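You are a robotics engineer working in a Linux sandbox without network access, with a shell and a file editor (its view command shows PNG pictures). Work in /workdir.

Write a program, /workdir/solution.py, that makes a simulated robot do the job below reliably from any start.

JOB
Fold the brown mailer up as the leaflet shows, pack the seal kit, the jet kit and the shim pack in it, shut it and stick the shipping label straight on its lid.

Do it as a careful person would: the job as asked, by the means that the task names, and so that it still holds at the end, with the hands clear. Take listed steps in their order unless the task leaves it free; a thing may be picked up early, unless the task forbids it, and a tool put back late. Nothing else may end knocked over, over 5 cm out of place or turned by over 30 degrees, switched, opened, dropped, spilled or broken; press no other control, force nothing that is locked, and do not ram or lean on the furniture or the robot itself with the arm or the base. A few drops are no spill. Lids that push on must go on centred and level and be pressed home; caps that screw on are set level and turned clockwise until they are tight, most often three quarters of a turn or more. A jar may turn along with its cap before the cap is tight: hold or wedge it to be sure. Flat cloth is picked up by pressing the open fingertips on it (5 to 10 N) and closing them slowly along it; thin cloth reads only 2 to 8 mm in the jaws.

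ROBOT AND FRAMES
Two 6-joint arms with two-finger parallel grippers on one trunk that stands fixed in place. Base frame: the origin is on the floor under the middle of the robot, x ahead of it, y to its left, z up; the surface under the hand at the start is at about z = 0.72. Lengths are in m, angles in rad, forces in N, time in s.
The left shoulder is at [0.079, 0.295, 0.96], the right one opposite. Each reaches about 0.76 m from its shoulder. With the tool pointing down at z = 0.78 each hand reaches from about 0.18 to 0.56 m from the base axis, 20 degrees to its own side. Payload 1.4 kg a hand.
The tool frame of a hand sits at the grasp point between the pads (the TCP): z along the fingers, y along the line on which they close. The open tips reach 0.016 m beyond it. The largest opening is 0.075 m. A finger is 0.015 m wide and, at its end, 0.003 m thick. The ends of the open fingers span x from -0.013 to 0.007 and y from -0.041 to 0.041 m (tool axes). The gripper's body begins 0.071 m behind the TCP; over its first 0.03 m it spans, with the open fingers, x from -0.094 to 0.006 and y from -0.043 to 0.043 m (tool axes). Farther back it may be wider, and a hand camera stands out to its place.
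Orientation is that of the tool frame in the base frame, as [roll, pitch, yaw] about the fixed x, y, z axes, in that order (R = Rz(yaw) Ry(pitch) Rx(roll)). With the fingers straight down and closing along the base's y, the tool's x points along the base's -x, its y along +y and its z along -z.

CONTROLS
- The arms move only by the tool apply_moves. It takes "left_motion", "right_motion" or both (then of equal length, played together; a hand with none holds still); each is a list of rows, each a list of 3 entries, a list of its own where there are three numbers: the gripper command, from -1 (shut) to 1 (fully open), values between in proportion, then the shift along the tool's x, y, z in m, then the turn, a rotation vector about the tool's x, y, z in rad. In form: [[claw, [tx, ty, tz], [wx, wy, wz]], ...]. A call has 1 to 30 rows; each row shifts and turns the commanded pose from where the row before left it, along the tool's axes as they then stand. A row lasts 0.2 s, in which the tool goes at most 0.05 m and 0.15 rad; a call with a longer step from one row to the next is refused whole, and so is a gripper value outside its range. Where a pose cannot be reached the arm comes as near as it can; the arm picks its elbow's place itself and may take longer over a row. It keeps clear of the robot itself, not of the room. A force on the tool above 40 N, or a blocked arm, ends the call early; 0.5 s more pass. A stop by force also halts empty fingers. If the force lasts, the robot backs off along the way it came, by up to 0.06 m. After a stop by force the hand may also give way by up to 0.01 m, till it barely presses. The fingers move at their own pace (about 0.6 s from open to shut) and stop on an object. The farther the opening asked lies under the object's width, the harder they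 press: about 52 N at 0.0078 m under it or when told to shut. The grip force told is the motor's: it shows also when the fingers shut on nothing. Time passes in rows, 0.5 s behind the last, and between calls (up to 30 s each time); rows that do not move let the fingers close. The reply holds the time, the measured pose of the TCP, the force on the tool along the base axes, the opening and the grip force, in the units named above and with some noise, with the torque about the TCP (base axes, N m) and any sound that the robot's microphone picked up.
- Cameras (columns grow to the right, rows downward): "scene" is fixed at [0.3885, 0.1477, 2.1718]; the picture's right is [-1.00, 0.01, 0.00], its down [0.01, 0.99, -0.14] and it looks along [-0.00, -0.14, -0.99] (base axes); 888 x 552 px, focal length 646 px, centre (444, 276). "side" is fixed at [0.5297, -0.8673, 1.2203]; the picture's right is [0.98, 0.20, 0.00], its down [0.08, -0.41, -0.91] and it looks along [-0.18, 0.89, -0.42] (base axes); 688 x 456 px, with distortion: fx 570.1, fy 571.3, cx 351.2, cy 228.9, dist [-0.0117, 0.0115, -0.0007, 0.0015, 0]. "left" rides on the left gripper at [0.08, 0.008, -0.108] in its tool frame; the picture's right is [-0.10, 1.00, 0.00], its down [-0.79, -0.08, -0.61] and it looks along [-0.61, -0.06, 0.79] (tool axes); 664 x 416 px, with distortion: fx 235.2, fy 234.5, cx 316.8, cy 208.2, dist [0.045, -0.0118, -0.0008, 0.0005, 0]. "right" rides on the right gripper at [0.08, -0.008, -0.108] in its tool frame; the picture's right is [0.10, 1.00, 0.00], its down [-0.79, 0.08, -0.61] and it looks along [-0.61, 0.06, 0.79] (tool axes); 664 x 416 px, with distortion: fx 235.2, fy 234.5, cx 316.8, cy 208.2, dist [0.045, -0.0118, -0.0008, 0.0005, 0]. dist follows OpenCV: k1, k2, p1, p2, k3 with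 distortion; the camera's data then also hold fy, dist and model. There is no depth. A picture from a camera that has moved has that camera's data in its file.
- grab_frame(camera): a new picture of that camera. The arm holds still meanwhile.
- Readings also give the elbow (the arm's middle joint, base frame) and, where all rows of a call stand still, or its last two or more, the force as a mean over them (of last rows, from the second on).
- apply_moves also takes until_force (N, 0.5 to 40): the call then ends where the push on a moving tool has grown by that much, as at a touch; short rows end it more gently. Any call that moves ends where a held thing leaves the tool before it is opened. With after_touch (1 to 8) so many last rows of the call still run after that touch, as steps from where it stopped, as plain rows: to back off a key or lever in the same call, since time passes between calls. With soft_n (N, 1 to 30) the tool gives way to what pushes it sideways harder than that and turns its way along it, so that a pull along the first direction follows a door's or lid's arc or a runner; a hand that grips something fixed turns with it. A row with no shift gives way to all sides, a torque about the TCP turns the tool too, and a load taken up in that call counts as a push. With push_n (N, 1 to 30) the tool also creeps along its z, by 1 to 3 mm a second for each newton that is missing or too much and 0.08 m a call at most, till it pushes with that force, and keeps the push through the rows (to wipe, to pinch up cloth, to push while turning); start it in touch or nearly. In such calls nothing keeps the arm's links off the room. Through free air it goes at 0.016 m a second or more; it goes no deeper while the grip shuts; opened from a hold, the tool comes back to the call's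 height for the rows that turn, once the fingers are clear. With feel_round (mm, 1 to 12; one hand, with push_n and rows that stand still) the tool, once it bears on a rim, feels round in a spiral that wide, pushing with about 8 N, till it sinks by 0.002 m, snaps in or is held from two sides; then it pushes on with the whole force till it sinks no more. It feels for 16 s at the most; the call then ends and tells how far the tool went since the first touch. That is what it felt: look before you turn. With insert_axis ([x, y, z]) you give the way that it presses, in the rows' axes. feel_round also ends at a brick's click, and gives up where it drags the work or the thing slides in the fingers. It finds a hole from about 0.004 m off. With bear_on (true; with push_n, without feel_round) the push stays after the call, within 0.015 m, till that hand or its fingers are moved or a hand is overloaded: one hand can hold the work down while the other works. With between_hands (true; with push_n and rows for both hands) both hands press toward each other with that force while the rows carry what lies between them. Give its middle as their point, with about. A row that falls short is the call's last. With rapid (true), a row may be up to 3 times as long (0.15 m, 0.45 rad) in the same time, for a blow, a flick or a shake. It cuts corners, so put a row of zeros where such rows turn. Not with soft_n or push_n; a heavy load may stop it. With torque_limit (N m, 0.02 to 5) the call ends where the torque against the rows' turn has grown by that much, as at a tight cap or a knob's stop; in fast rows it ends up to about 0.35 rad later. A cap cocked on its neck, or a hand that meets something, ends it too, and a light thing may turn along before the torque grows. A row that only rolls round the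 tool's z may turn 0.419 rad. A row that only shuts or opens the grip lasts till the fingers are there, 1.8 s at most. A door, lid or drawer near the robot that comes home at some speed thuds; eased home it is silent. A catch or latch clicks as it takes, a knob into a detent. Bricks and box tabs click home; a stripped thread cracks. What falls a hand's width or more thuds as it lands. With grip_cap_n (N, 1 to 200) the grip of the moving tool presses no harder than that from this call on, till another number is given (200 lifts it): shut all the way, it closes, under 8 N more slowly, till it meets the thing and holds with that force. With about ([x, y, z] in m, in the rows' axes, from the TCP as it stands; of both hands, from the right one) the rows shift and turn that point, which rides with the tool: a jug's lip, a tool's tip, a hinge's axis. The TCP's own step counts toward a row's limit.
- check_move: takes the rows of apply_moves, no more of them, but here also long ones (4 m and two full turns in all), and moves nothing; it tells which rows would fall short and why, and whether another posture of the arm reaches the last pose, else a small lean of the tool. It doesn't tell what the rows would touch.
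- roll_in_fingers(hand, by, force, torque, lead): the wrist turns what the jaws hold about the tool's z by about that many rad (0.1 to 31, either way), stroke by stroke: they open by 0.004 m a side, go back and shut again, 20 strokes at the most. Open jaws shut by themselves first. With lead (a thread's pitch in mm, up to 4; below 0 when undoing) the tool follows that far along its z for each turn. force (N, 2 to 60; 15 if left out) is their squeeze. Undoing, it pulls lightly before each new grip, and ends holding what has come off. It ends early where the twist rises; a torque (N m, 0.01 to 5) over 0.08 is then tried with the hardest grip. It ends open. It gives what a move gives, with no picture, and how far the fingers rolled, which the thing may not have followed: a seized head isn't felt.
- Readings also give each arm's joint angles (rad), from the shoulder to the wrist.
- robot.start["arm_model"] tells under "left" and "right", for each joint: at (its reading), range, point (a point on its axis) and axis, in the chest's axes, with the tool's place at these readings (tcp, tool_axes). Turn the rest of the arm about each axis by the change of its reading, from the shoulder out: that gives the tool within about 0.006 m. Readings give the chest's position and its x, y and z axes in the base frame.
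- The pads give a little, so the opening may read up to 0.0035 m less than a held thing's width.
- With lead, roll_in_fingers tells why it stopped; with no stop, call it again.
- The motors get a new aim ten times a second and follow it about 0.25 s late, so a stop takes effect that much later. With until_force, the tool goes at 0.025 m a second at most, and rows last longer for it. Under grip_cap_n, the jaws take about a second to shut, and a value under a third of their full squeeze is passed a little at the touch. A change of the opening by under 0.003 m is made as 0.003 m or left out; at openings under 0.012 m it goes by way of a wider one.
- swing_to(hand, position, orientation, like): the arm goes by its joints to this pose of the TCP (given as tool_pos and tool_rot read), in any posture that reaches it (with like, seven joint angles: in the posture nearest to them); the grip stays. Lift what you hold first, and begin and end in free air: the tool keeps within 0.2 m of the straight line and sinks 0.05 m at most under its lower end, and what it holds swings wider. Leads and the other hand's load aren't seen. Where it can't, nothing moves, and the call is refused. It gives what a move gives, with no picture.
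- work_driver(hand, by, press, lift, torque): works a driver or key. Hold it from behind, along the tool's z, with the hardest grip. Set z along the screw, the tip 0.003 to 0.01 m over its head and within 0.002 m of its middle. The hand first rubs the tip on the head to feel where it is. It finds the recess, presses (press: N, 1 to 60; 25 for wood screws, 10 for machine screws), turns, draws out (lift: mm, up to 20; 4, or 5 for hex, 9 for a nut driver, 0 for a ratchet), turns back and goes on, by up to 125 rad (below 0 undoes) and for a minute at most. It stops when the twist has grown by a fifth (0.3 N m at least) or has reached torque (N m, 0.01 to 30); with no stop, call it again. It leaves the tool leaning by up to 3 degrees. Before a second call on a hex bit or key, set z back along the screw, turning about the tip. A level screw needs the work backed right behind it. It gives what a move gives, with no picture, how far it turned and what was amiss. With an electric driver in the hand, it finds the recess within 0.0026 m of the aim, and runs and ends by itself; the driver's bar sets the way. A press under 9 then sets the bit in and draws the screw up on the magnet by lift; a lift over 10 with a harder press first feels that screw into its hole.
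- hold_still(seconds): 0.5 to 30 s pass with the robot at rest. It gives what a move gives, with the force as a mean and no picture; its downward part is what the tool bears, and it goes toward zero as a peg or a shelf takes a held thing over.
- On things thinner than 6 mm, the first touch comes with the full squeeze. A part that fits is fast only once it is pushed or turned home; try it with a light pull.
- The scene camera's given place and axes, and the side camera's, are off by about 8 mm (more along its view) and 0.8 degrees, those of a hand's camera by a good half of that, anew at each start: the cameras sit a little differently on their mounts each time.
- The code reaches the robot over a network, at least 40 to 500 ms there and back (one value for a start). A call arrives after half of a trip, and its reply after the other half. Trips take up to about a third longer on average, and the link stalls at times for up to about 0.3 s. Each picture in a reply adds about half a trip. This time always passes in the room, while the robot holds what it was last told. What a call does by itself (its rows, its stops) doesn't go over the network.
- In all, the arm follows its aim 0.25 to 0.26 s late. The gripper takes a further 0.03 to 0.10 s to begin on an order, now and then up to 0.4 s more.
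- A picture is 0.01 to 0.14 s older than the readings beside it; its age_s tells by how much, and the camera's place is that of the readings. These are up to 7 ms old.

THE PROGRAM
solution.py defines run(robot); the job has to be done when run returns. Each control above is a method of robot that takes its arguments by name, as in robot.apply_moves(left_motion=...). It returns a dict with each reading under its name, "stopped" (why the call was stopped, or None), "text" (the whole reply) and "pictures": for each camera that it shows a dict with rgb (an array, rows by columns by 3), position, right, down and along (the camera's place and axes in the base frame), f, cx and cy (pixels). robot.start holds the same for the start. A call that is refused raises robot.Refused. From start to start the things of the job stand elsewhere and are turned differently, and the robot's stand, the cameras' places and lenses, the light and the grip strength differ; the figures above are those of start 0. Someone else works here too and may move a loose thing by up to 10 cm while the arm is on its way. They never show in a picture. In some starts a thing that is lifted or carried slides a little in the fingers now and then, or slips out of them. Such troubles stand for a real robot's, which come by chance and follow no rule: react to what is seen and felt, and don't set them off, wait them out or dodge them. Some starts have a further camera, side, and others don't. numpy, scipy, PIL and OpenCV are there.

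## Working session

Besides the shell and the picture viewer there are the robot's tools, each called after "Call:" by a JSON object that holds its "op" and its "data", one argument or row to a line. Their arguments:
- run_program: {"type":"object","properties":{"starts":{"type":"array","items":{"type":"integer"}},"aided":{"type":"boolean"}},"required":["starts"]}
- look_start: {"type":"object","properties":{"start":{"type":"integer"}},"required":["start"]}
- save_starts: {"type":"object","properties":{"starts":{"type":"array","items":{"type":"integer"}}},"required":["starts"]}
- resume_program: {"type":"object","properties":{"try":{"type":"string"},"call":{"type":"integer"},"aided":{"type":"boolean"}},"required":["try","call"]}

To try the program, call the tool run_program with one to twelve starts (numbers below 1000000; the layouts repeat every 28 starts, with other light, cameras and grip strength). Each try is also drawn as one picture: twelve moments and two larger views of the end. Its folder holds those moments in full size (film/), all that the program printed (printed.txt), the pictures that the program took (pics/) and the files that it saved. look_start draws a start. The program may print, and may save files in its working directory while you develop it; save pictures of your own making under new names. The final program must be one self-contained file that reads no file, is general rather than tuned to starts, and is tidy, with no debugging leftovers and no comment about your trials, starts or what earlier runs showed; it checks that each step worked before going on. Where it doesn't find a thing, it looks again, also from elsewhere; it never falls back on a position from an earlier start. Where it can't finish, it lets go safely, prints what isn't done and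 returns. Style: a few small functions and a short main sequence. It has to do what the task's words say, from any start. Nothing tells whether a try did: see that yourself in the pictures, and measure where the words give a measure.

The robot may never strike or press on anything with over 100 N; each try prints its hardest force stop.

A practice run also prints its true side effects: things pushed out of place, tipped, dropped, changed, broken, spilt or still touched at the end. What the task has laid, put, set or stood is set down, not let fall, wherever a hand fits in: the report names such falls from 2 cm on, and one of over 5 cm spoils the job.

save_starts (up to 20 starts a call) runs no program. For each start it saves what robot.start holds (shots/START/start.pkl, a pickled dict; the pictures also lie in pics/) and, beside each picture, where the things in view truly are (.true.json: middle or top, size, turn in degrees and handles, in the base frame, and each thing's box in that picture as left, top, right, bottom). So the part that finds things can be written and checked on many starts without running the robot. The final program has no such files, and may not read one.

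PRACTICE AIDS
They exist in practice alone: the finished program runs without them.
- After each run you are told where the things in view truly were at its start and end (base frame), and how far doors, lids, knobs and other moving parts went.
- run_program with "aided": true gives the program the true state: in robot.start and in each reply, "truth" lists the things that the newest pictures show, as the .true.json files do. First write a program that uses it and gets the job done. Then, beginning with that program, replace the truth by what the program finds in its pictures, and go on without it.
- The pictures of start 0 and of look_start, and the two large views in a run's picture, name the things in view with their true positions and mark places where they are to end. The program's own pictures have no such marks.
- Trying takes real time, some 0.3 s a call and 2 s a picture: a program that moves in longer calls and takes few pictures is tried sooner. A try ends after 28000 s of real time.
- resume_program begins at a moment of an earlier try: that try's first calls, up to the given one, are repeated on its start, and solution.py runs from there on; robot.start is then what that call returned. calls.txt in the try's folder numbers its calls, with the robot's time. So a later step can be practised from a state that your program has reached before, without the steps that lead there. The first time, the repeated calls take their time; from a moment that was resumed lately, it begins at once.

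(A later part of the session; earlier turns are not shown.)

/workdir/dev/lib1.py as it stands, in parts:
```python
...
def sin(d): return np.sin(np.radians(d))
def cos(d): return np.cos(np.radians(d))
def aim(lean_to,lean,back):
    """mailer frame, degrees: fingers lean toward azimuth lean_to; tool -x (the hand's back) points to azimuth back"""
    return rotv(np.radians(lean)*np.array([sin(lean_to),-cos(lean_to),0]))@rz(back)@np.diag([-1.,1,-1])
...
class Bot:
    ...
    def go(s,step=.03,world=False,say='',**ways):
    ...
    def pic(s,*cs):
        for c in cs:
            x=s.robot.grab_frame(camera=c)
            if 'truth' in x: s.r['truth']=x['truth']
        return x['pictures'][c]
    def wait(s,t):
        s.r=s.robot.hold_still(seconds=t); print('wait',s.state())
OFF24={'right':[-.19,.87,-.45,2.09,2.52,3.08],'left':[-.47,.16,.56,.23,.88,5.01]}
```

Call:
{"op": "run_program", "data": {
  "starts": [24],
  "aided": true
}}

```text
start 24: the program ran to its end; ended at 31 s after 36 calls; force stops 0; side effects: post box is still touched; picture: runs/009_start24/film.png
truly, at the start (base frame, m): brown mailer middle [0.377, -0.019, 0.721], turned -99.0 degrees; seal kit middle [0.435, 0.419, 0.74], turned -98.0 degrees; brown mailer inside top [0.381, -0.02, 0.723], turned -99.0 degrees; jet kit middle [0.593, 0.397, 0.74], turned -98.0 degrees; shim pack middle [0.514, 0.408, 0.74], turned -98.0 degrees; shipping label middle [0.529, -0.328, 0.795], turned -68.0 degrees; label feeder middle [0.564, -0.314, 0.757], turned -68.0 degrees; brown mailer right inner wall middle [0.344, -0.233, 0.721], turned to 0.0 degrees (shut 90.0, open 0.0); brown mailer right wall top middle [0.35, -0.195, 0.721], turned to 0.0 degrees (shut 90.0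, open 0.0); brown mailer right outer wall middle [0.356, -0.157, 0.721], turned to 0.0 degrees (shut 90.0, open 0.0); brown mailer right back ear middle [0.452, -0.16, 0.721], turned to 0.0 degrees (shut 90.0, open 0.0); brown mailer right lid wing middle [0.55, -0.166, 0.721], turned to 0.0 degrees (shut 90.0, open 0.0); brown mailer right front ear middle [0.263, -0.131, 0.721], turned to -0.0 degrees (shut 90.0, open 0.0); parts order board middle [0.512, 0.398, 0.734], turned 172.0 degrees; brown mailer left inner wall middle [0.41, 0.194, 0.721], turned to 0.0 degrees (shut 90.0, open 0.0)
truly, at the end (base frame, m): brown mailer middle [0.38, -0.02, 0.721], turned -98.0 degrees; seal kit middle [0.435, 0.419, 0.74], turned -98.0 degrees; brown mailer inside top [0.384, -0.021, 0.723], turned -98.0 degrees; jet kit middle [0.593, 0.397, 0.74], turned -98.0 degrees; shim pack middle [0.514, 0.408, 0.74], turned -98.0 degrees; shipping label middle [0.529, -0.328, 0.795], turned -68.0 degrees; brown mailer left outer wall middle [0.399, 0.118, 0.721], turned to 0.0 degrees (shut 90.0, open 0.0); brown mailer left back ear middle [0.492, 0.093, 0.722], turned to 0.0 degrees (shut 90.0, open 0.0); brown mailer left wall top middle [0.404, 0.156, 0.722], turned to -0.0 degrees (shut 90.0, open 0.0); brown mailer right front ear middle [0.267, -0.133, 0.722], turned to 0.0 degrees (shut 90.0, open 0.0); brown mailer front wall middle [0.284, -0.007, 0.722], turned to 0.3 degrees (shut 90.0, open 0.0); brown mailer left front ear middle [0.303, 0.12, 0.722], turned to 0.0 degrees (shut 90.0, open 0.0); brown mailer back wall middle [0.476, -0.034, 0.721], turned to -0.0 degrees (shut 90.0, open 0.0); brown mailer left inner wall middle [0.41, 0.194, 0.722], turned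 to -0.0 degrees (shut 90.0, open 0.0); brown mailer right outer wall middle [0.36, -0.158, 0.721], turned to -0.0 degrees (shut 90.0, open 0.0); brown mailer right wall top middle [0.355, -0.196, 0.721], turned to 0.0 degrees (shut 90.0, open 0.0)
truly, parts that move: brown mailer right inner wall turns from 90 (shut) to 0 (open) degrees: 0 at the start, 0 to 0 on the way, 0 at the end; brown mailer right wall top turns from 90 (shut) to 0 (open) degrees: 0 at the start, 0 to 0 on the way, 0 at the end; brown mailer right outer wall turns from 90 (shut) to 0 (open) degrees: 0 at the start, 0 to 0 on the way, -0 at the end; brown mailer right back ear turns from 90 (shut) to 0 (open) degrees: 0 at the start, 0 to 0 on the way, 0 at the end; brown mailer right lid wing turns from 90 (shut) to 0 (open) degrees: 0 at the start, 0 to 0 on the way, 0 at the end; brown mailer right front ear turns from 90 (shut) to 0 (open) degrees: -0 at the start, -0 to -0 on the way, 0 at the end; brown mailer left inner wall turns from 90 (shut) to 0 (open) degrees: 0 at the start, 0 to 0 on the way, -0 at the end; brown mailer front wall turns from 90 (shut) to 0 (open) degrees: 0 at the start, 0 to 0.3 on the way, 0.3 at the end
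 r [201 -79 181] err [1.3 0.5 0.8] F [ 1  3 -1] M[0 0 1],-99,0 
 r [  69 -144   32] err [-0.8 -1.6  1.8] F [ 3 -1  2] M[0 0 1],-99,0 
 l [-71  11  22] err [-0.7  0.8  2.5] F [-1 -1  2] M[0 0 1],-99,0 
 l [-71  11   4] err [-0.6  0.8 12.1] F [-2 -3  7] M[0 0 1],-99,0 
 r [  68 -143    1] err [-1.8 -1.1  4.2] F [1 0 7] M[0 0 1],-99,0 
 r [  69 -142    1] err [-0.6 -6.6  3.9] F [ 2 -2  5] M[0 0 1],-99,0 
 r [  69 -139    1] err [-0.7 -9.4  4.3] F [ 2 -4  7] M[1 1 1],-99,0 
 r [  70 -139    1] err [  0.3 -14.    3.8] F [ 1 -4  6] M[1 1 1],-99,0 
 r [  69 -132   10] err [-0.8 -5.5 -1.8] F [ 0 -1 -2] M[1 3 1],-98,0 
 r [  70 -128   20] err [-0.1 -4.7 -2.5] F [-1 -1 -2] M[1 3 1],-98,0 
 r [  71 -124   31] err [ 1.  -4.9 -2.2] F [ 0 -1 -1] M[1 3 1],-98,0 
 r [  71 -111   45] err [ 1.3 -3.3 -2.1] F [0 0 0] M[1 3 1],-98,0 
 r [  69 -125   63] err [-1.  -0.3 -0.4] F [-1  1 -2] M[1 3 1],-98,0 
wait M[1 3 1],-98,0
```

```bash
cd /workdir; d=runs/009_start24/pics; python3 - <<'E'
import cv2,glob,numpy as np
d='/workdir/runs/009_start24/pics/'
S=sorted(glob.glob(d+'*side.png'))[1:4]; R=sorted(glob.glob(d+'*right.png'))[1:4]
a=[cv2.resize(cv2.imread(f)[200:380,190:430],None,fx=2.5,fy=2.5,interpolation=cv2.INTER_CUBIC) for f in S]
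b=[cv2.resize(cv2.imread(f)[120:240,240:400],None,fx=3.75,fy=3.75,interpolation=cv2.INTER_CUBIC) for f in R]
cv2.imwrite('/workdir/tmp/a.png',np.vstack([np.hstack(a),np.hstack(b)]))
E
```

```text
(no output)
```

View /workdir/tmp/a.png

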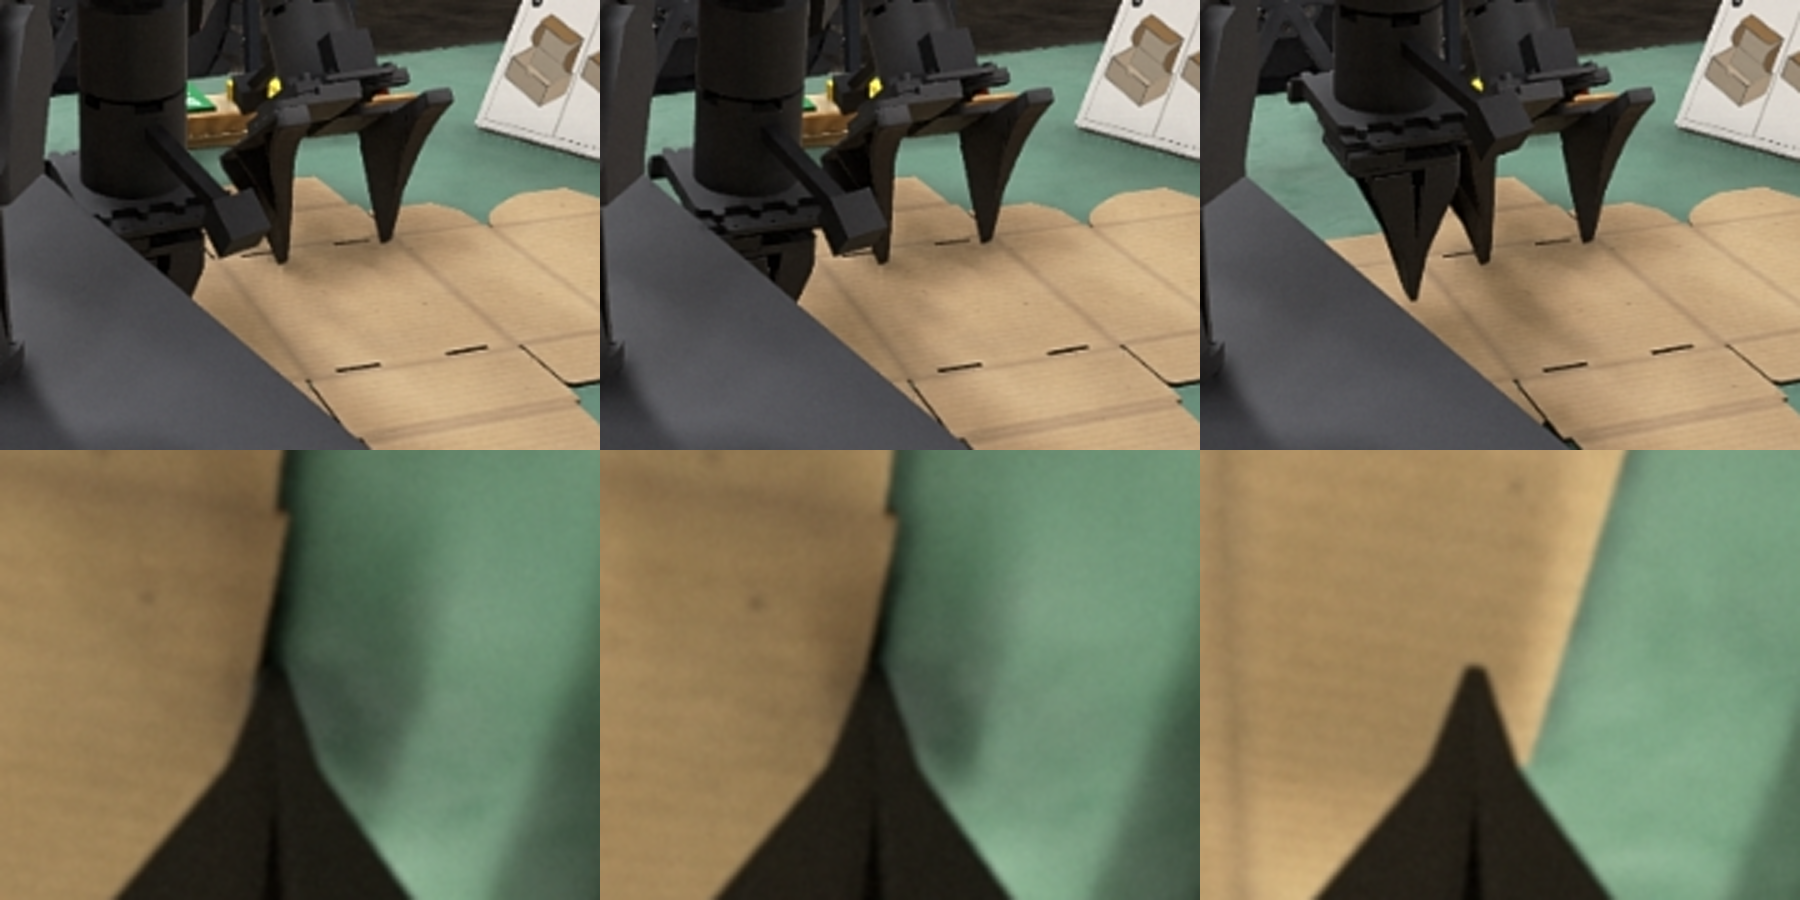

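```bash
cd /workdir; cat dev/lib1.py > solution.py; cat >> solution.py <<'E'
def run(robot):
    b=Bot(robot,OFF24); go=b.go
    RH=aim(170,25,170)
    go(right=[((.07,0,.15),RH,1),((.07,0,.02),RH,1)],left=[((-.27,0,.12),aim(0,20,70),1)])
    go(right=[((.07,0,-.014),RH,1)],step=.01)
    b.pic('scene')
    for edge,v in((-.2505,0),(-.158,.09)):
      for lean,g in((15,1),(35,1),(55,1),(35,-1),(50,-1)):
        try:
            R=aim(0,lean,90); y=R[:,1]*np.sign(R[0,1]); off=y*(.0375 if g>0 else 0)
            P=lambda u,z:(np.array([u,v,z])+off,R,g)
            print('---',edge,lean,g)
            go(left=[P(edge-.015,.05),P(edge-.015,.01)],say='pre')
            go(left=[P(edge-.015,-.002),P(edge+.010,-.002)],step=.003,say='push')
            if lean==55: b.pic('left')
            go(left=[P(edge+.008,.012)],step=.002,say='lift')
            if lean==55: b.pic('left')
            go(left=[P(edge-.015,.012),P(edge-.015,.05)],step=.01,say='off')
        except RuntimeError as e: print(e)
E
```

```text
(no output)
```

Call:
{"op": "run_program", "data": {
  "starts": [24],
  "aided": true
}}

```text
start 24: the program ran to its end; ended at 107 s after 89 calls; force stops 0; side effects: post box is still touched; picture: runs/010_start24/film.png
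truly, at the start (base frame, m): brown mailer middle [0.377, -0.019, 0.721], turned -99.0 degrees; seal kit middle [0.435, 0.419, 0.74], turned -98.0 degrees; brown mailer inside top [0.381, -0.02, 0.723], turned -99.0 degrees; jet kit middle [0.593, 0.397, 0.74], turned -98.0 degrees; shim pack middle [0.514, 0.408, 0.74], turned -98.0 degrees; shipping label middle [0.529, -0.328, 0.795], turned -68.0 degrees; label feeder middle [0.564, -0.314, 0.757], turned -68.0 degrees; brown mailer right inner wall middle [0.344, -0.233, 0.721], turned to 0.0 degrees (shut 90.0, open 0.0); brown mailer right wall top middle [0.35, -0.195, 0.721], turned to 0.0 degrees (shut 90.0, open 0.0); brown mailer right outer wall middle [0.356, -0.157, 0.721], turned to 0.0 degrees (shut 90.0, open 0.0); brown mailer right back ear middle [0.452, -0.16, 0.721], turned to 0.0 degrees (shut 90.0, open 0.0); brown mailer right lid wing middle [0.55, -0.166, 0.721], turned to 0.0 degrees (shut 90.0, open 0.0); brown mailer right front ear middle [0.263, -0.131, 0.721], turned to -0.0 degrees (shut 90.0, open 0.0); parts order board middle [0.512, 0.398, 0.734], turned 172.0 degrees; brown mailer left inner wall middle [0.41, 0.194, 0.721], turned to 0.0 degrees (shut 90.0, open 0.0)
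truly, at the end (base frame, m): brown mailer middle [0.378, -0.018, 0.721], turned -99.0 degrees; seal kit middle [0.435, 0.419, 0.74], turned -98.0 degrees; brown mailer inside top [0.382, -0.019, 0.723], turned -99.0 degrees; jet kit middle [0.593, 0.397, 0.74], turned -98.0 degrees; shim pack middle [0.514, 0.408, 0.74], turned -98.0 degrees; shipping label middle [0.529, -0.328, 0.795], turned -68.0 degrees; brown mailer right outer wall middle [0.357, -0.156, 0.721], turned to 0.0 degrees (shut 90.0, open 0.0); brown mailer left back ear middle [0.492, 0.093, 0.722], turned to -0.0 degrees (shut 90.0, open 0.0); brown mailer right wall top middle [0.351, -0.194, 0.721], turned to -0.0 degrees (shut 90.0, open 0.0); brown mailer left wall top middle [0.406, 0.157, 0.722], turned to 0.7 degrees (shut 90.0, open 0.0); brown mailer right back ear middle [0.453, -0.159, 0.721], turned to 0.0 degrees (shut 90.0, open 0.0); brown mailer left inner wall middle [0.412, 0.195, 0.722], turned to 0.8 degrees (shut 90.0, open 0.0); brown mailer left outer wall middle [0.4, 0.119, 0.721], turned to -0.0 degrees (shut 90.0, open 0.0); brown mailer right front ear middle [0.264, -0.13, 0.722], turned to 0.0 degrees (shut 90.0, open 0.0); brown mailer back wall middle [0.474, -0.033, 0.721], turned to 0.0 degrees (shut 90.0, open 0.0); brown mailer front wall middle [0.283, -0.003, 0.722], turned to 0.0 degrees (shut 90.0, open 0.0)
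truly, parts that move: brown mailer right inner wall turns from 90 (shut) to 0 (open) degrees: 0 at the start, 0 to 0 on the way, -0 at the end; brown mailer right wall top turns from 90 (shut) to 0 (open) degrees: 0 at the start, 0 to 0 on the way, -0 at the end; brown mailer right outer wall turns from 90 (shut) to 0 (open) degrees: 0 at the start, 0 to 0 on the way, 0 at the end; brown mailer right back ear turns from 90 (shut) to 0 (open) degrees: 0 at the start, 0 to 0 on the way, 0 at the end; brown mailer right lid wing turns from 90 (shut) to 0 (open) degrees: 0 at the start, 0 to 0 on the way, 0 at the end; brown mailer right front ear turns from 90 (shut) to 0 (open) degrees: -0 at the start, -0 to -0 on the way, 0 at the end; brown mailer left inner wall turns from 90 (shut) to 0 (open) degrees: 0 at the start, 0 to 1.1 on the way, 0.8 at the end; brown mailer back wall turns from 90 (shut) to 0 (open) degrees: -0 at the start, -0 to -0 on the way, 0 at the end
=1 
push l [-227    3   30] err [-7.9  3.2  1.3] F [-4  2  1] M[0 1 1],-99,0 liw=1 lwt=1 
lift l [-224    0   38] err [-2.6  0.2 -4.8] F [-1  0 -1] M[0 1 1],-99,0 liw=1 lwt=1 low=3 
off l [-243   -1   79] err [ 1.  -0.7 -2.2] F [ 1  0 -1] M[0 1 1],-99,0 liw=1 
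--- -0.2505 35 -1
pre l [-267    2   12] err [-1.2  2.3  2.4] F [ 1 -4  2] M[0 1 1],-99,0 liw=1 
push l [-250    1   -2] err [-9.3  0.7  0.2] F [-4  2  1] M[0 1 1],-99,0 liw=1 
lift l [-250    0    7] err [-7.3  0.3 -5. ] F [-3  0 -2] M[0 1 1],-99,0 liw=1 lwt=1 low=3 
off l [-266   -2   46] err [-0.9 -2.  -3.9] F [ 1 -1 -1] M[0 1 1],-99,0 liw=1 lwt=1 
--- -0.2505 50 -1
pre l [-266   -2   11] err [-0.5 -2.3  1.2] F [ 2 -2  1] M[0 1 1],-99,0 liw=1 lwt=1 
push l [-250    1   -2] err [-9.1  0.6  0.5] F [-4  0  1] M[0 1 1],-99,0 
lift l [-245   -2    8] err [-2.2 -1.8 -4.1] F [-2  1 -2] M[0 1 1],-99,0 
off l [-263   -1   48] err [ 2.1 -0.5 -1.8] F [ 1 -2 -1] M[0 1 1],-99,0 
--- -0.158 15 1
pre l [-136   91   24] err [0.8 1.1 3.9] F [-1 -5  1] M[0 1 1],-99,0 
push l [-120   90    8] err [-8.3 -0.4  0.7] F [ -4 -10   1] M[0 1 1],-99,0 
lift l [-119   89   16] err [-5.6 -1.3 -5.7] F [ 0  5 -2] M[0 1 1],-99,0 
off l [-137   87   54] err [-0.2 -2.6 -5.3] F [ 0  6 -1] M[0 1 1],-99,0 
--- -0.158 35 1
pre l [-141   89   35] err [ 1.2 -1.2  3.3] F [0 2 0] M[0 1 1],-99,0 
push l [-126   90   20] err [-8.8  0.4  0.6] F [-2  1  1] M[0 1 1],-99,0 
lift l [-124   87   27] err [-4.4 -3.2 -6.9] F [ 0 -1 -2] M[0 1 1],-99,0 
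off l [-143   88   67] err [-1.1 -1.7 -4.9] F [ 0  7 -2] M[0 1 1],-99,0 
--- -0.158 55 1
pre l [-152   89   43] err [-0.8 -0.8  2.6] F [-1  7 -2] M[0 1 1],-99,0 
push l [-135   92   30] err [-9.   2.5  1.4] F [-3  2  0] M[0 1 1],-99,0 
lift l [-132   87   37] err [-3.7 -3.3 -6.2] F [ 0  0 -1] M[0 1 1],-99,0 
off l [-151   86   76] err [ 0.4 -3.6 -5.1] F [ 1 -5  0] M[0 1 1],-99,0 
--- -0.158 35 -1
pre l [-175   90   15] err [-2.4 -0.4  4.5] F [ 1 -8  3] M[0 1 1],-99,0 
push l [-157   91    0] err [-9.2  0.8  1.8] F [-3  4  1] M[0 1 1],-99,0 
lift l [-155   88    8] err [-5.1 -1.7 -3.9] F [-1  0 -1] M[0 1 1],-99,0 
off l [-173   88   47] err [-0.1 -1.8 -3.3] F [-1  7 -2] M[0 1 1],-99,0 
--- -0.158 50 -1
pre l [-173   88   12] err [-0.  -1.8  1.9] F [ 1 -3  1] M[0 1 1],-99,0 
push l [-158   92   -1] err [-10.2   1.8   1.1] F [-4  3  0] M[-1  1  1],-99,0 
lift l [-154   86    6] err [-4.4 -4.4 -6.3] F [-1  0 -1] M[-1  1  1],-99,0 
off l [-173   88   46] err [-0.4 -2.5 -4.3] F [-1  5 -1] M[-1  1  1],-99,0
```

```bash
cd /workdir; grep -v -e ^pre runs/010*/printed.txt | cut -c1-150 | head -24
```

```text
 r [70  1 22] err [-0.2  0.7  1.8] F [0 0 2]  l [-272   -1  120] err [-1.9 -1.1  0.5] F [ 1 -2  0] M[0 0 1],-99,0 
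 r [69  0  3] err [-1.1  0.3 16.7] F [ 4 -3 14] M[0 0 1],-99,0 
--- -0.2505 15 1
push l [-212    2    8] err [-7.6  1.6 -0. ] F [-3 -2  1] M[0 0 1],-99,0 
lift l [-212   -1   17] err [-5.9 -1.1 -4.2] F [-1  0  0] M[0 0 1],-99,0 
off l [-230   -2   56] err [-0.6 -2.1 -4. ] F [ 1  4 -1] M[0 0 1],-99,0 
--- -0.2505 35 1
push l [-218    2   19] err [-7.7  1.8 -0.4] F [-3 -3  3] M[0 0 1],-99,0 
lift l [-218    0   28] err [-6.   0.3 -5.7] F [-2  1 -1] M[0 0 1],-99,0 lwt=1 low=3 
off l [-236   -2   67] err [-1.6 -2.5 -4.1] F [-1  1 -1] M[0 0 1],-99,0 liw=1 lwt=1 
--- -0.2505 55 1
push l [-227    3   30] err [-7.9  3.2  1.3] F [-4  2  1] M[0 1 1],-99,0 liw=1 lwt=1 
lift l [-224    0   38] err [-2.6  0.2 -4.8] F [-1  0 -1] M[0 1 1],-99,0 liw=1 lwt=1 low=3 
off l [-243   -1   79] err [ 1.  -0.7 -2.2] F [ 1  0 -1] M[0 1 1],-99,0 liw=1 
--- -0.2505 35 -1
push l [-250    1   -2] err [-9.3  0.7  0.2] F [-4  2  1] M[0 1 1],-99,0 liw=1 
lift l [-250    0    7] err [-7.3  0.3 -5. ] F [-3  0 -2] M[0 1 1],-99,0 liw=1 lwt=1 low=3 
off l [-266   -2   46] err [-0.9 -2.  -3.9] F [ 1 -1 -1] M[0 1 1],-99,0 liw=1 lwt=1 
--- -0.2505 50 -1
push l [-250    1   -2] err [-9.1  0.6  0.5] F [-4  0  1] M[0 1 1],-99,0 
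lift l [-245   -2    8] err [-2.2 -1.8 -4.1] F [-2  1 -2] M[0 1 1],-99,0 
off l [-263   -1   48] err [ 2.1 -0.5 -1.8] F [ 1 -2 -1] M[0 1 1],-99,0 
--- -0.158 15 1
push l [-120   90    8] err [-8.3 -0.4  0.7] F [ -4 -10   1] M[0 1 1],-99,0 
```

```bash
cd /workdir; python3 - <<'E'
import cv2,glob,numpy as np
d='/workdir/runs/010_start24/pics/'
R=sorted(glob.glob(d+'*left.png'))[1:5]
b=[cv2.resize(cv2.imread(f)[90:290,170:470],None,fx=3,fy=3,interpolation=cv2.INTER_CUBIC) for f in R]
cv2.imwrite('/workdir/tmp/a.png',np.vstack([np.hstack(b[:2]),np.hstack(b[2:])]))
E
```

```text
(no output)
```

View /workdir/tmp/a.png

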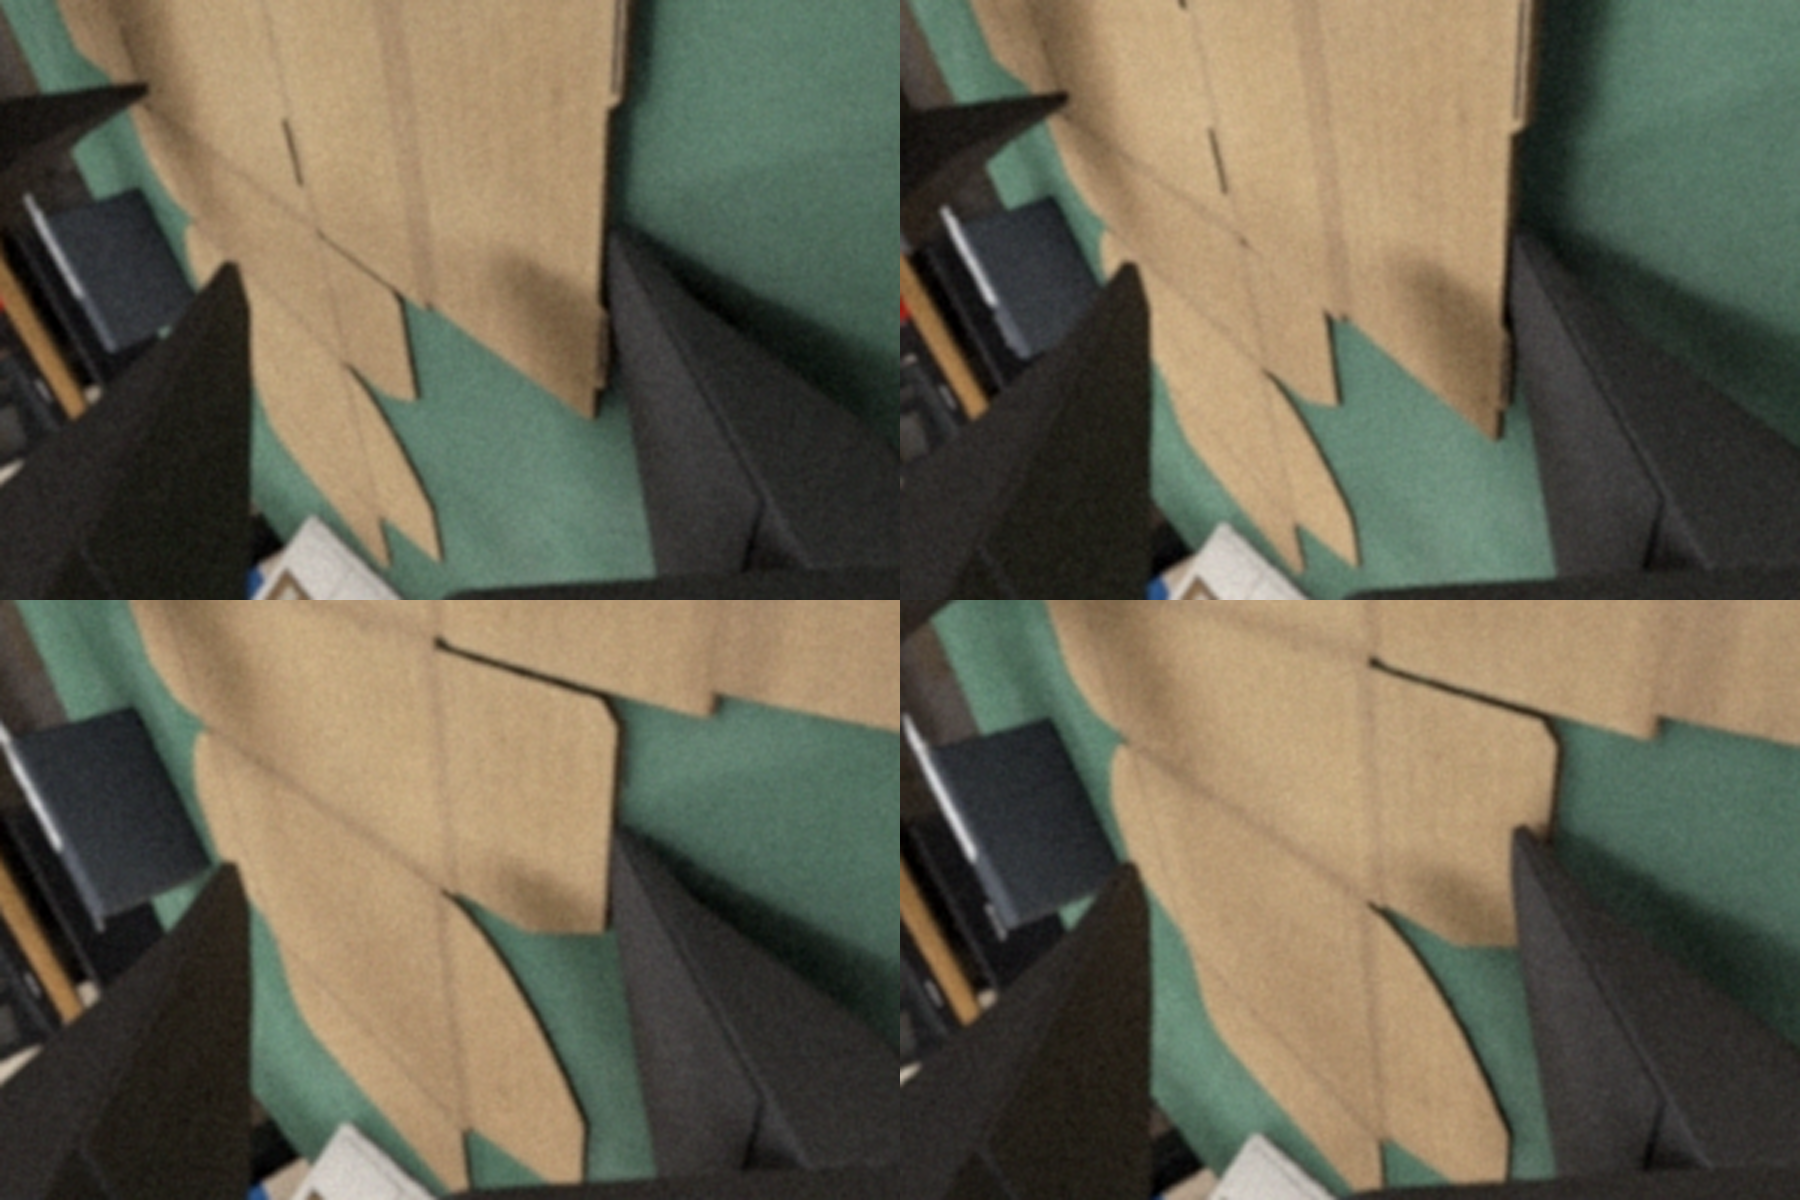

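```bash
cd /workdir; cat dev/lib1.py > solution.py; cat >> solution.py <<'E'
def run(robot):
    b=Bot(robot,OFF24); go=b.go
    RH=aim(170,25,170)
    go(right=[((.07,0.03,.15),RH,1),((.07,0.03,.02),RH,1)],left=[((-.2,.09,.12),aim(0,20,70),1)])
    go(right=[((.07,0.03,-.018),RH,1)],step=.01)
    b.pic('scene')
    edge,v=-.158,.09
    for lean,back,g,push in((0,90,-1,.012),(25,90,-1,.012),(40,90,-1,.02),(60,90,-1,.012),(20,90,1,.02),(35,90,1,.012),(50,90,1,.02),(68,90,1,.012),(30,0,-1,.012),(-10,180,-1,.012),(35,45,-1,.015),(35,135,-1,.015)):
        try:
            R=aim(0,lean,back); y=R[:,1]*np.sign(R[0,1]); off=y*(.0375 if g>0 else 0)
            P=lambda u,z:(np.array([u,v,z])+off,R,g)
            print('---',lean,back,g,push)
            go(left=[(np.array([edge-.012,v,.06])+off,R,g),P(edge-.012,.01)],say='pre')
            go(left=[P(edge-.012,-.006),P(edge+push,-.006),P(edge+push,-.003)],step=.003,say='push')
            go(left=[P(edge+push-.001,.014)],step=.0015,say='lift')
            go(left=[P(edge-.012,.014),P(edge-.012,.06)],step=.02,say='off')
        except RuntimeError as e: print(e)
E
```

```text
(no output)
```

Call:
{"op": "run_program", "data": {
  "starts": [24],
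  "aided": true
}}

```text
start 24: the program ran to its end; ended at 139 s after 93 calls; force stops 0; side effects: post box is still touched; post box back is still touched; picture: runs/011_start24/film.png
truly, at the start (base frame, m): brown mailer middle [0.377, -0.019, 0.721], turned -99.0 degrees; seal kit middle [0.435, 0.419, 0.74], turned -98.0 degrees; brown mailer inside top [0.381, -0.02, 0.723], turned -99.0 degrees; jet kit middle [0.593, 0.397, 0.74], turned -98.0 degrees; shim pack middle [0.514, 0.408, 0.74], turned -98.0 degrees; shipping label middle [0.529, -0.328, 0.795], turned -68.0 degrees; label feeder middle [0.564, -0.314, 0.757], turned -68.0 degrees; brown mailer right inner wall middle [0.344, -0.233, 0.721], turned to 0.0 degrees (shut 90.0, open 0.0); brown mailer right wall top middle [0.35, -0.195, 0.721], turned to 0.0 degrees (shut 90.0, open 0.0); brown mailer right outer wall middle [0.356, -0.157, 0.721], turned to 0.0 degrees (shut 90.0, open 0.0); brown mailer right back ear middle [0.452, -0.16, 0.721], turned to 0.0 degrees (shut 90.0, open 0.0); brown mailer right lid wing middle [0.55, -0.166, 0.721], turned to 0.0 degrees (shut 90.0, open 0.0); brown mailer right front ear middle [0.263, -0.131, 0.721], turned to -0.0 degrees (shut 90.0, open 0.0); parts order board middle [0.512, 0.398, 0.734], turned 172.0 degrees; brown mailer left inner wall middle [0.41, 0.194, 0.721], turned to 0.0 degrees (shut 90.0, open 0.0)
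truly, at the end (base frame, m): brown mailer middle [0.378, -0.018, 0.721], turned -99.0 degrees; seal kit middle [0.435, 0.419, 0.74], turned -98.0 degrees; brown mailer inside top [0.382, -0.019, 0.723], turned -99.0 degrees; jet kit middle [0.593, 0.397, 0.74], turned -98.0 degrees; shim pack middle [0.514, 0.408, 0.74], turned -98.0 degrees; shipping label middle [0.529, -0.328, 0.795], turned -68.0 degrees; brown mailer right outer wall middle [0.357, -0.156, 0.721], turned to 0.0 degrees (shut 90.0, open 0.0); brown mailer left back ear middle [0.493, 0.093, 0.721], turned to 0.0 degrees (shut 90.0, open 0.0); brown mailer right back ear middle [0.453, -0.159, 0.722], turned to 0.0 degrees (shut 90.0, open 0.0); brown mailer back wall middle [0.474, -0.033, 0.721], turned to -0.0 degrees (shut 90.0, open 0.0); brown mailer right wall top middle [0.351, -0.194, 0.722], turned to -0.0 degrees (shut 90.0, open 0.0); brown mailer left wall top middle [0.406, 0.157, 0.722], turned to -0.0 degrees (shut 90.0, open 0.0); brown mailer left outer wall middle [0.4, 0.119, 0.722], turned to -0.0 degrees (shut 90.0, open 0.0); brown mailer left inner wall middle [0.412, 0.195, 0.722], turned to 0.0 degrees (shut 90.0, open 0.0); brown mailer left lid wing middle [0.587, 0.069, 0.722], turned to 0.0 degrees (shut 90.0, open 0.0); brown mailer right front ear middle [0.264, -0.129, 0.721], turned to 0.0 degrees (shut 90.0, open 0.0)
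truly, parts that move: brown mailer right inner wall turns from 90 (shut) to 0 (open) degrees: 0 at the start, 0 to 0 on the way, -0 at the end; brown mailer right wall top turns from 90 (shut) to 0 (open) degrees: 0 at the start, 0 to 0 on the way, -0 at the end; brown mailer right outer wall turns from 90 (shut) to 0 (open) degrees: 0 at the start, 0 to 0 on the way, 0 at the end; brown mailer right back ear turns from 90 (shut) to 0 (open) degrees: 0 at the start, 0 to 0 on the way, 0 at the end; brown mailer right lid wing turns from 90 (shut) to 0 (open) degrees: 0 at the start, 0 to 0 on the way, 0 at the end; brown mailer right front ear turns from 90 (shut) to 0 (open) degrees: -0 at the start, -0 to -0 on the way, 0 at the end; brown mailer left inner wall turns from 90 (shut) to 0 (open) degrees: 0 at the start, 0 to 0 on the way, 0 at the end; brown mailer back wall turns from 90 (shut) to 0 (open) degrees: -0 at the start, -0 to -0 on the way, -0 at the end
.7 -5.9] F [-1  0 -2] M[0 1 1],-99,0 lbe=1 
off l [-169   92   59] err [ 0.9  1.7 -1.5] F [-2  6 -2] M[0 1 1],-99,0 lbe=1 
--- 20 90 1 0.02
pre l [-135   93   27] err [-0.6  3.1  3.7] F [-1 -1  1] M[0 1 1],-99,0 lbe=1 
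push l [-120   92   10] err [-17.2   2.    0.2] F [-2 -1  0] M[0 1 1],-99,0 lbe=1 
lift l [-120   92   18] err [-16.2   1.7  -9.2] F [-4 -5 -1] M[0 1 1],-99,0 lbe=9 
off l [-136   88   67] err [-1.3 -2.4 -5.6] F [ 0 -2 -1] M[0 1 1],-99,0 
--- 35 90 1 0.012
pre l [-140   91   35] err [-0.7  0.5  3.1] F [0 2 0] M[0 1 1],-99,0 
push l [-126   91   20] err [-10.5   1.3   1.2] F [-2  5  1] M[0 1 1],-99,0 
lift l [-122   89   27] err [-5.8 -1.2 -8.6] F [ 0  0 -1] M[0 1 1],-99,0 
off l [-140   89   76] err [-0.4 -1.  -5.4] F [0 0 0] M[0 1 1],-99,0 
--- 50 90 1 0.02
pre l [-146   92   43] err [0.1 1.7 3.9] F [0 0 1] M[0 1 1],-99,0 
push l [-130   96   27] err [-16.5   5.6   1.6] F [-7  4  2] M[0 1 1],-99,0 
lift l [-118   91   35] err [-3.3  1.1 -7.3] F [ 0  2 -1] M[0 1 1],-99,0 
off l [-147   89   84] err [-1.4 -1.2 -5.2] F [-1  2  0] M[0 1 1],-99,0 
--- 68 90 1 0.012
pre l [-154   90   46] err [1.6 0.1 1.1] F [ 4 -9  2] M[0 1 1],-99,0 
push l [-142   93   35] err [-10.3   3.3   3. ] F [-6  3  1] M[0 1 1],-99,0 
lift l [-136   90   43] err [-2.7 -0.4 -5.9] F [-1  1 -1] M[0 1 1],-99,0 
off l [-155   89   91] err [ 1.4 -0.8 -3.4] F [1 0 0] M[0 1 1],-99,0 
--- 30 0 -1 0.012
left cannot reach [0.4906 0.1229 0.8098] 0.01892966926711718 [ 0.0706  1.4498  0.436   1.5059  0.4765 -0.6339]
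--- -10 180 -1 0.012
pre l [-170   91   13] err [0.1 0.6 2.6] F [-3 -5  1] M[0 1 1],-99,0 
push l [-163   91   -1] err [-17.1   0.8   2. ] F [-4 -2  0] M[-1  1  1],-99,0 
lift l [-163   91    8] err [-16.2   0.5  -6.2] F [-3  2 -1] M[-1  1  1],-99,0 lbe=9 
off l [-171   88   56] err [-0.9 -1.6 -4.4] F [ 3  6 -2] M[-1  1  1],-99,0 
--- 35 45 -1 0.015
pre l [-169   91   13] err [0.8 1.2 3.5] F [ 1 -3  1] M[-1  1  1],-99,0 
push l [-156   92    1] err [-13.4   2.3   3.5] F [-2  2  3] M[-1  1  1],-99,0 
lift l [-148   89    7] err [-3.5 -0.7 -6.8] F [ 0  2 -1] M[-1  1  1],-99,0 
off l [-169   88   54] err [ 0.6 -2.3 -5.9] F [ 0  2 -1] M[-1  1  1],-99,0 
--- 35 135 -1 0.015
pre l [-167   88   11] err [ 3.  -1.9  1.1] F [-2  5 -2] M[-1  1  1],-99,0 
push l [-155   94    0] err [-12.1   4.    3.4] F [-5  2  2] M[-1  1  1],-99,0 
lift l [-145   88    7] err [-0.7 -2.  -6.9] F [-1  3 -1] M[-1  1  1],-99,0 
off l [-169   88   54] err [ 0.7 -1.9 -6.1] F [ 0  0 -1] M[-1  1  1],-99,0
```

```bash
cd /workdir; grep -v -e ^pre -e ^off runs/011*/printed.txt | cut -c1-150 | head -14
```

```text
 r [69 31 23] err [-1.2  1.3  3.3] F [0 1 2]  l [-202   91  121] err [-1.6  0.8  0.9] F [ 0 -2  0] M[0 0 1],-99,0 
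 r [70 30  1] err [-0.3  0.  19.4] F [ 4 -4 15] M[0 0 1],-99,0 
--- 0 90 -1 0.012
push l [-159   91   -2] err [-12.8   0.9   1.2] F [-5 -7  2] M[0 0 1],-99,0 
lift l [-153   91    8] err [-6.   0.8 -5.6] F [ 1  9 -1] M[0 0 1],-99,0 
--- 25 90 -1 0.012
push l [-158   92   -2] err [-11.8   2.    1.2] F [-3  9 -2] M[0 0 1],-99,0 
lift l [-153   90    7] err [-5.9 -0.2 -7.3] F [-1  1 -1] M[0 0 1],-99,0 lbe=1 
--- 40 90 -1 0.02
push l [-157   96   -2] err [-19.1   5.6   0.9] F [-5  3  2] M[0 1 1],-99,0 lbe=1 
lift l [-143   91    6] err [-4.1  0.9 -8.4] F [ 0  1 -1] M[0 1 1],-99,0 
--- 60 90 -1 0.012
push l [-157   93   -2] err [-11.4   3.5   0.9] F [-2 -6  3] M[0 1 1],-99,0 
lift l [-149   89    8] err [-2.1 -0.7 -5.9] F [-1  0 -2] M[0 1 1],-99,0 lbe=1 
```

```bash
cd /workdir
cat dev/lib1.py > solution.py; cat >> solution.py <<'E'
def run(robot):
    b=Bot(robot,OFF24); go=b.go
    RH=aim(170,30,170)
    go(right=[((.085,0.0,.15),RH,1),((.085,0.0,.02),RH,1)],left=[((-.2,.09,.12),aim(0,20,70),1)])
    go(right=[((.085,0.0,-.018),RH,1)],step=.01)
    b.pic('scene')
    R=aim(0,10,90); y=R[:,1]*np.sign(R[0,1]); off=y*.0375
    v=.09
    P=lambda u,z:(np.array([u,v,z])+off,R,1)
    A=lambda a,r:P(-.1-r*cos(a),r*sin(a))
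    edge=-.158
    go(left=[P(edge-.012,.06),P(edge-.012,.01)],say='pre')
    go(left=[P(edge-.012,-.006),P(edge+.014,-.006),P(edge+.014,-.003)],step=.003,say='push')
    for a in(15,30,45,60):
        go(left=[A(a,.046)],step=.002,say=a)
    b.pic('left')
    go(left=[A(60,.09)],step=.02,say='off'); b.wait(5); b.pic('left')
    ang=lambda n:[t['now'] for t in b.r['truth'] if t['name']=='brown mailer '+n][0]
    go(left=[P(-.175,.08),P(-.175,.003)])
    for amax in(90,110,130,150):
        a0=ang('left back ear')
        way=[P(-.175,.003)] if amax==90 else []
        if a0<25: way+=[P(-.15,.003)]
        way+=[A(a,.04) for a in np.arange(max(a0-15,5),min(amax,90)+1,10)]
        if amax>90: way+=[P(-.1+.036*np.tan(np.radians(amax-90)),.036)]
        go(left=way,step=.008,say=amax)
        go(left=[P(-.13,.036),P(-.15,.02)],step=.02,say='off'); b.wait(5)
    b.wait(20)
    b.pic('left')
E
```

```text
(no output)
```

Call:
{"op": "run_program", "data": {
  "starts": [24],
  "aided": true
}}

```text
start 24: the program crashed; ended at 65 s after 39 calls; force stops 0; side effects: post box is still touched; picture: runs/012_start24/film.png
truly, at the start (base frame, m): brown mailer middle [0.377, -0.019, 0.721], turned -99.0 degrees; seal kit middle [0.435, 0.419, 0.74], turned -98.0 degrees; brown mailer inside top [0.381, -0.02, 0.723], turned -99.0 degrees; jet kit middle [0.593, 0.397, 0.74], turned -98.0 degrees; shim pack middle [0.514, 0.408, 0.74], turned -98.0 degrees; shipping label middle [0.529, -0.328, 0.795], turned -68.0 degrees; label feeder middle [0.564, -0.314, 0.757], turned -68.0 degrees; brown mailer right inner wall middle [0.344, -0.233, 0.721], turned to 0.0 degrees (shut 90.0, open 0.0); brown mailer right wall top middle [0.35,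 -0.195, 0.721], turned to 0.0 degrees (shut 90.0, open 0.0); brown mailer right outer wall middle [0.356, -0.157, 0.721], turned to 0.0 degrees (shut 90.0, open 0.0); brown mailer right back ear middle [0.452, -0.16, 0.721], turned to 0.0 degrees (shut 90.0, open 0.0); brown mailer right lid wing middle [0.55, -0.166, 0.721], turned to 0.0 degrees (shut 90.0, open 0.0); brown mailer right front ear middle [0.263, -0.131, 0.721], turned to -0.0 degrees (shut 90.0, open 0.0); parts order board middle [0.512, 0.398, 0.734], turned 172.0 degrees; brown mailer left inner wall middle [0.41, 0.194, 0.721], turned to 0.0 degrees (shut 90.0, open 0.0)
truly, at the end (base frame, m): brown mailer middle [0.379, -0.017, 0.721], turned -99.0 degrees; seal kit middle [0.435, 0.419, 0.74], turned -98.0 degrees; brown mailer inside top [0.383, -0.018, 0.723], turned -99.0 degrees; jet kit middle [0.593, 0.397, 0.74], turned -98.0 degrees; shim pack middle [0.514, 0.408, 0.74], turned -98.0 degrees; shipping label middle [0.529, -0.328, 0.795], turned -68.0 degrees; brown mailer left back ear middle [0.494, 0.094, 0.722], turned to 0.0 degrees (shut 90.0, open 0.0); brown mailer right outer wall middle [0.358, -0.155, 0.721], turned to 0.0 degrees (shut 90.0, open 0.0); brown mailer right wall top middle [0.352, -0.193, 0.722], turned to -0.0 degrees (shut 90.0, open 0.0); brown mailer left outer wall middle [0.401, 0.12, 0.722], turned to -0.0 degrees (shut 90.0, open 0.0); brown mailer right back ear middle [0.454, -0.158, 0.722], turned to 0.0 degrees (shut 90.0, open 0.0); brown mailer right front ear middle [0.265, -0.129, 0.722], turned to 0.0 degrees (shut 90.0, open 0.0); brown mailer left lid wing middle [0.588, 0.07, 0.722], turned to 0.0 degrees (shut 90.0, open 0.0); brown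 mailer left wall top middle [0.407, 0.158, 0.722], turned to 0.0 degrees (shut 90.0, open 0.0); brown mailer back wall middle [0.475, -0.032, 0.721], turned to 0.0 degrees (shut 90.0, open 0.0); brown mailer right inner wall middle [0.346, -0.231, 0.722], turned to -0.0 degrees (shut 90.0, open 0.0)
truly, parts that move: brown mailer right inner wall turns from 90 (shut) to 0 (open) degrees: 0 at the start, 0 to 0 on the way, -0 at the end; brown mailer right wall top turns from 90 (shut) to 0 (open) degrees: 0 at the start, 0 to 0 on the way, -0 at the end; brown mailer right outer wall turns from 90 (shut) to 0 (open) degrees: 0 at the start, 0 to 0 on the way, 0 at the end; brown mailer right back ear turns from 90 (shut) to 0 (open) degrees: 0 at the start, 0 to 0 on the way, 0 at the end; brown mailer right lid wing turns from 90 (shut) to 0 (open) degrees: 0 at the start, 0 to 0 on the way, 0 at the end; brown mailer right front ear turns from 90 (shut) to 0 (open) degrees: -0 at the start, -0 to -0 on the way, 0 at the end; brown mailer left inner wall turns from 90 (shut) to 0 (open) degrees: 0 at the start, 0 to 0 on the way, -0 at the end; brown mailer back wall turns from 90 (shut) to 0 (open) degrees: -0 at the start, -0 to -0 on the way, 0 at the end
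 r [85  1 22] err [-0.1  0.8  1.7] F [ 1 -2  2]  l [-201   91  122] err [-1.1  1.1  2.3] F [0 7 0] M[0 0 1],-99,0 
 r [84  1  2] err [-1.1  1.3 20.1] F [ 6 -7 20] M[0 1 1],-99,0 
pre l [-131   92   21] err [1.7 1.9 5. ] F [1 5 0] M[-1  1  1],-99,0 
push l [-120   89    4] err [-12.9  -1.3   0. ] F [-1  1  0] M[-1  1  1],-99,0 
15 l [-120   89   10] err [-12.1  -1.2  -8.6] F [-1  1 -1] M[-1  1  1],-99,0 lbe=6 
30 l [-107   89   24] err [-4.5 -1.3 -5.4] F [-1 -1 -1] M[-1  1  1],-99,0 
45 l [-100   89   35] err [-4.2 -1.  -4.1] F [ 1 10 -1] M[-1  1  1],-99,0 
60 l [-90  90  43] err [-4.2 -0.4 -3.1] F [ 0 -2  0] M[-1  2  1],-99,0 
off l [-109   87   79] err [-1.2 -2.5 -5.7] F [-1 -1 -1] M[-1  2  1],-99,0 
wait M[-1  2  1],-99,0
 l [-137   89   12] err [ 1.1 -1.2  2.6] F [-1 -8  2] M[-1  2  1],-99,0 
90 l [-68  91  49] err [-1.4  0.6  2.5] F [-3 -7  0] M[-1  2  1],-99,0 
off l [-114   87   22] err [-0.7 -3.2 -4.3] F [ 2  4 -1] M[-1  2  1],-99,0 
wait M[-1  2  1],-99,0
110 l [-50  91  45] err [-0.2  0.8  2.2] F [-3 -6  0] M[-1  2  1],-99,0 
off l [-114   87   22] err [-0.7 -3.5 -4.5] F [-2 -8  0] M[-1  2  1],-99,0 
wait M[-1  2  1],-99,0
130 l [-33  89  44] err [-0.6 -0.9  1.8] F [ -4 -10   0] M[-1  2  1],-99,0 
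off l [-115   88   23] err [-1.7 -1.7 -3.4] F [ 2  6 -1] M[-2  2  1],-99,0 
wait M[-2  2  1],-99,0
Traceback (most recent call last):
  File "solution.py", line 132, in run
    go(left=way,step=.008,say=amax)
    ~~^^^^^^^^^^^^^^^^^^^^^^^^^^^^^
  File "solution.py", line 75, in go
    plans={h:s.H[h].plan([w if world else s.W(w) for w in way],step) for h,way in ways.items()}
             ~~~~~~~~~~~^^^^^^^^^^^^^^^^^^^^^^^^^^^^^^^^^^^^^^^^^^^^
  File "solution.py", line 50, in plan
    if e>1e-3: raise RuntimeError(f'{s.name} cannot reach {p+(p1-p)*i/n} {e} {q}')
               ^^^^^^^^^^^^^^^^^^^^^^^^^^^^^^^^^^^^^^^^^^^^^^^^^^^^^^^^^^^^^^^^^^^
RuntimeError: left cannot reach [ 0.4694 -0.0107  0.7638] 0.0014406957789182965 [0.5671 1.4573 0.2305 1.3652 1.3949 0.3205]
```

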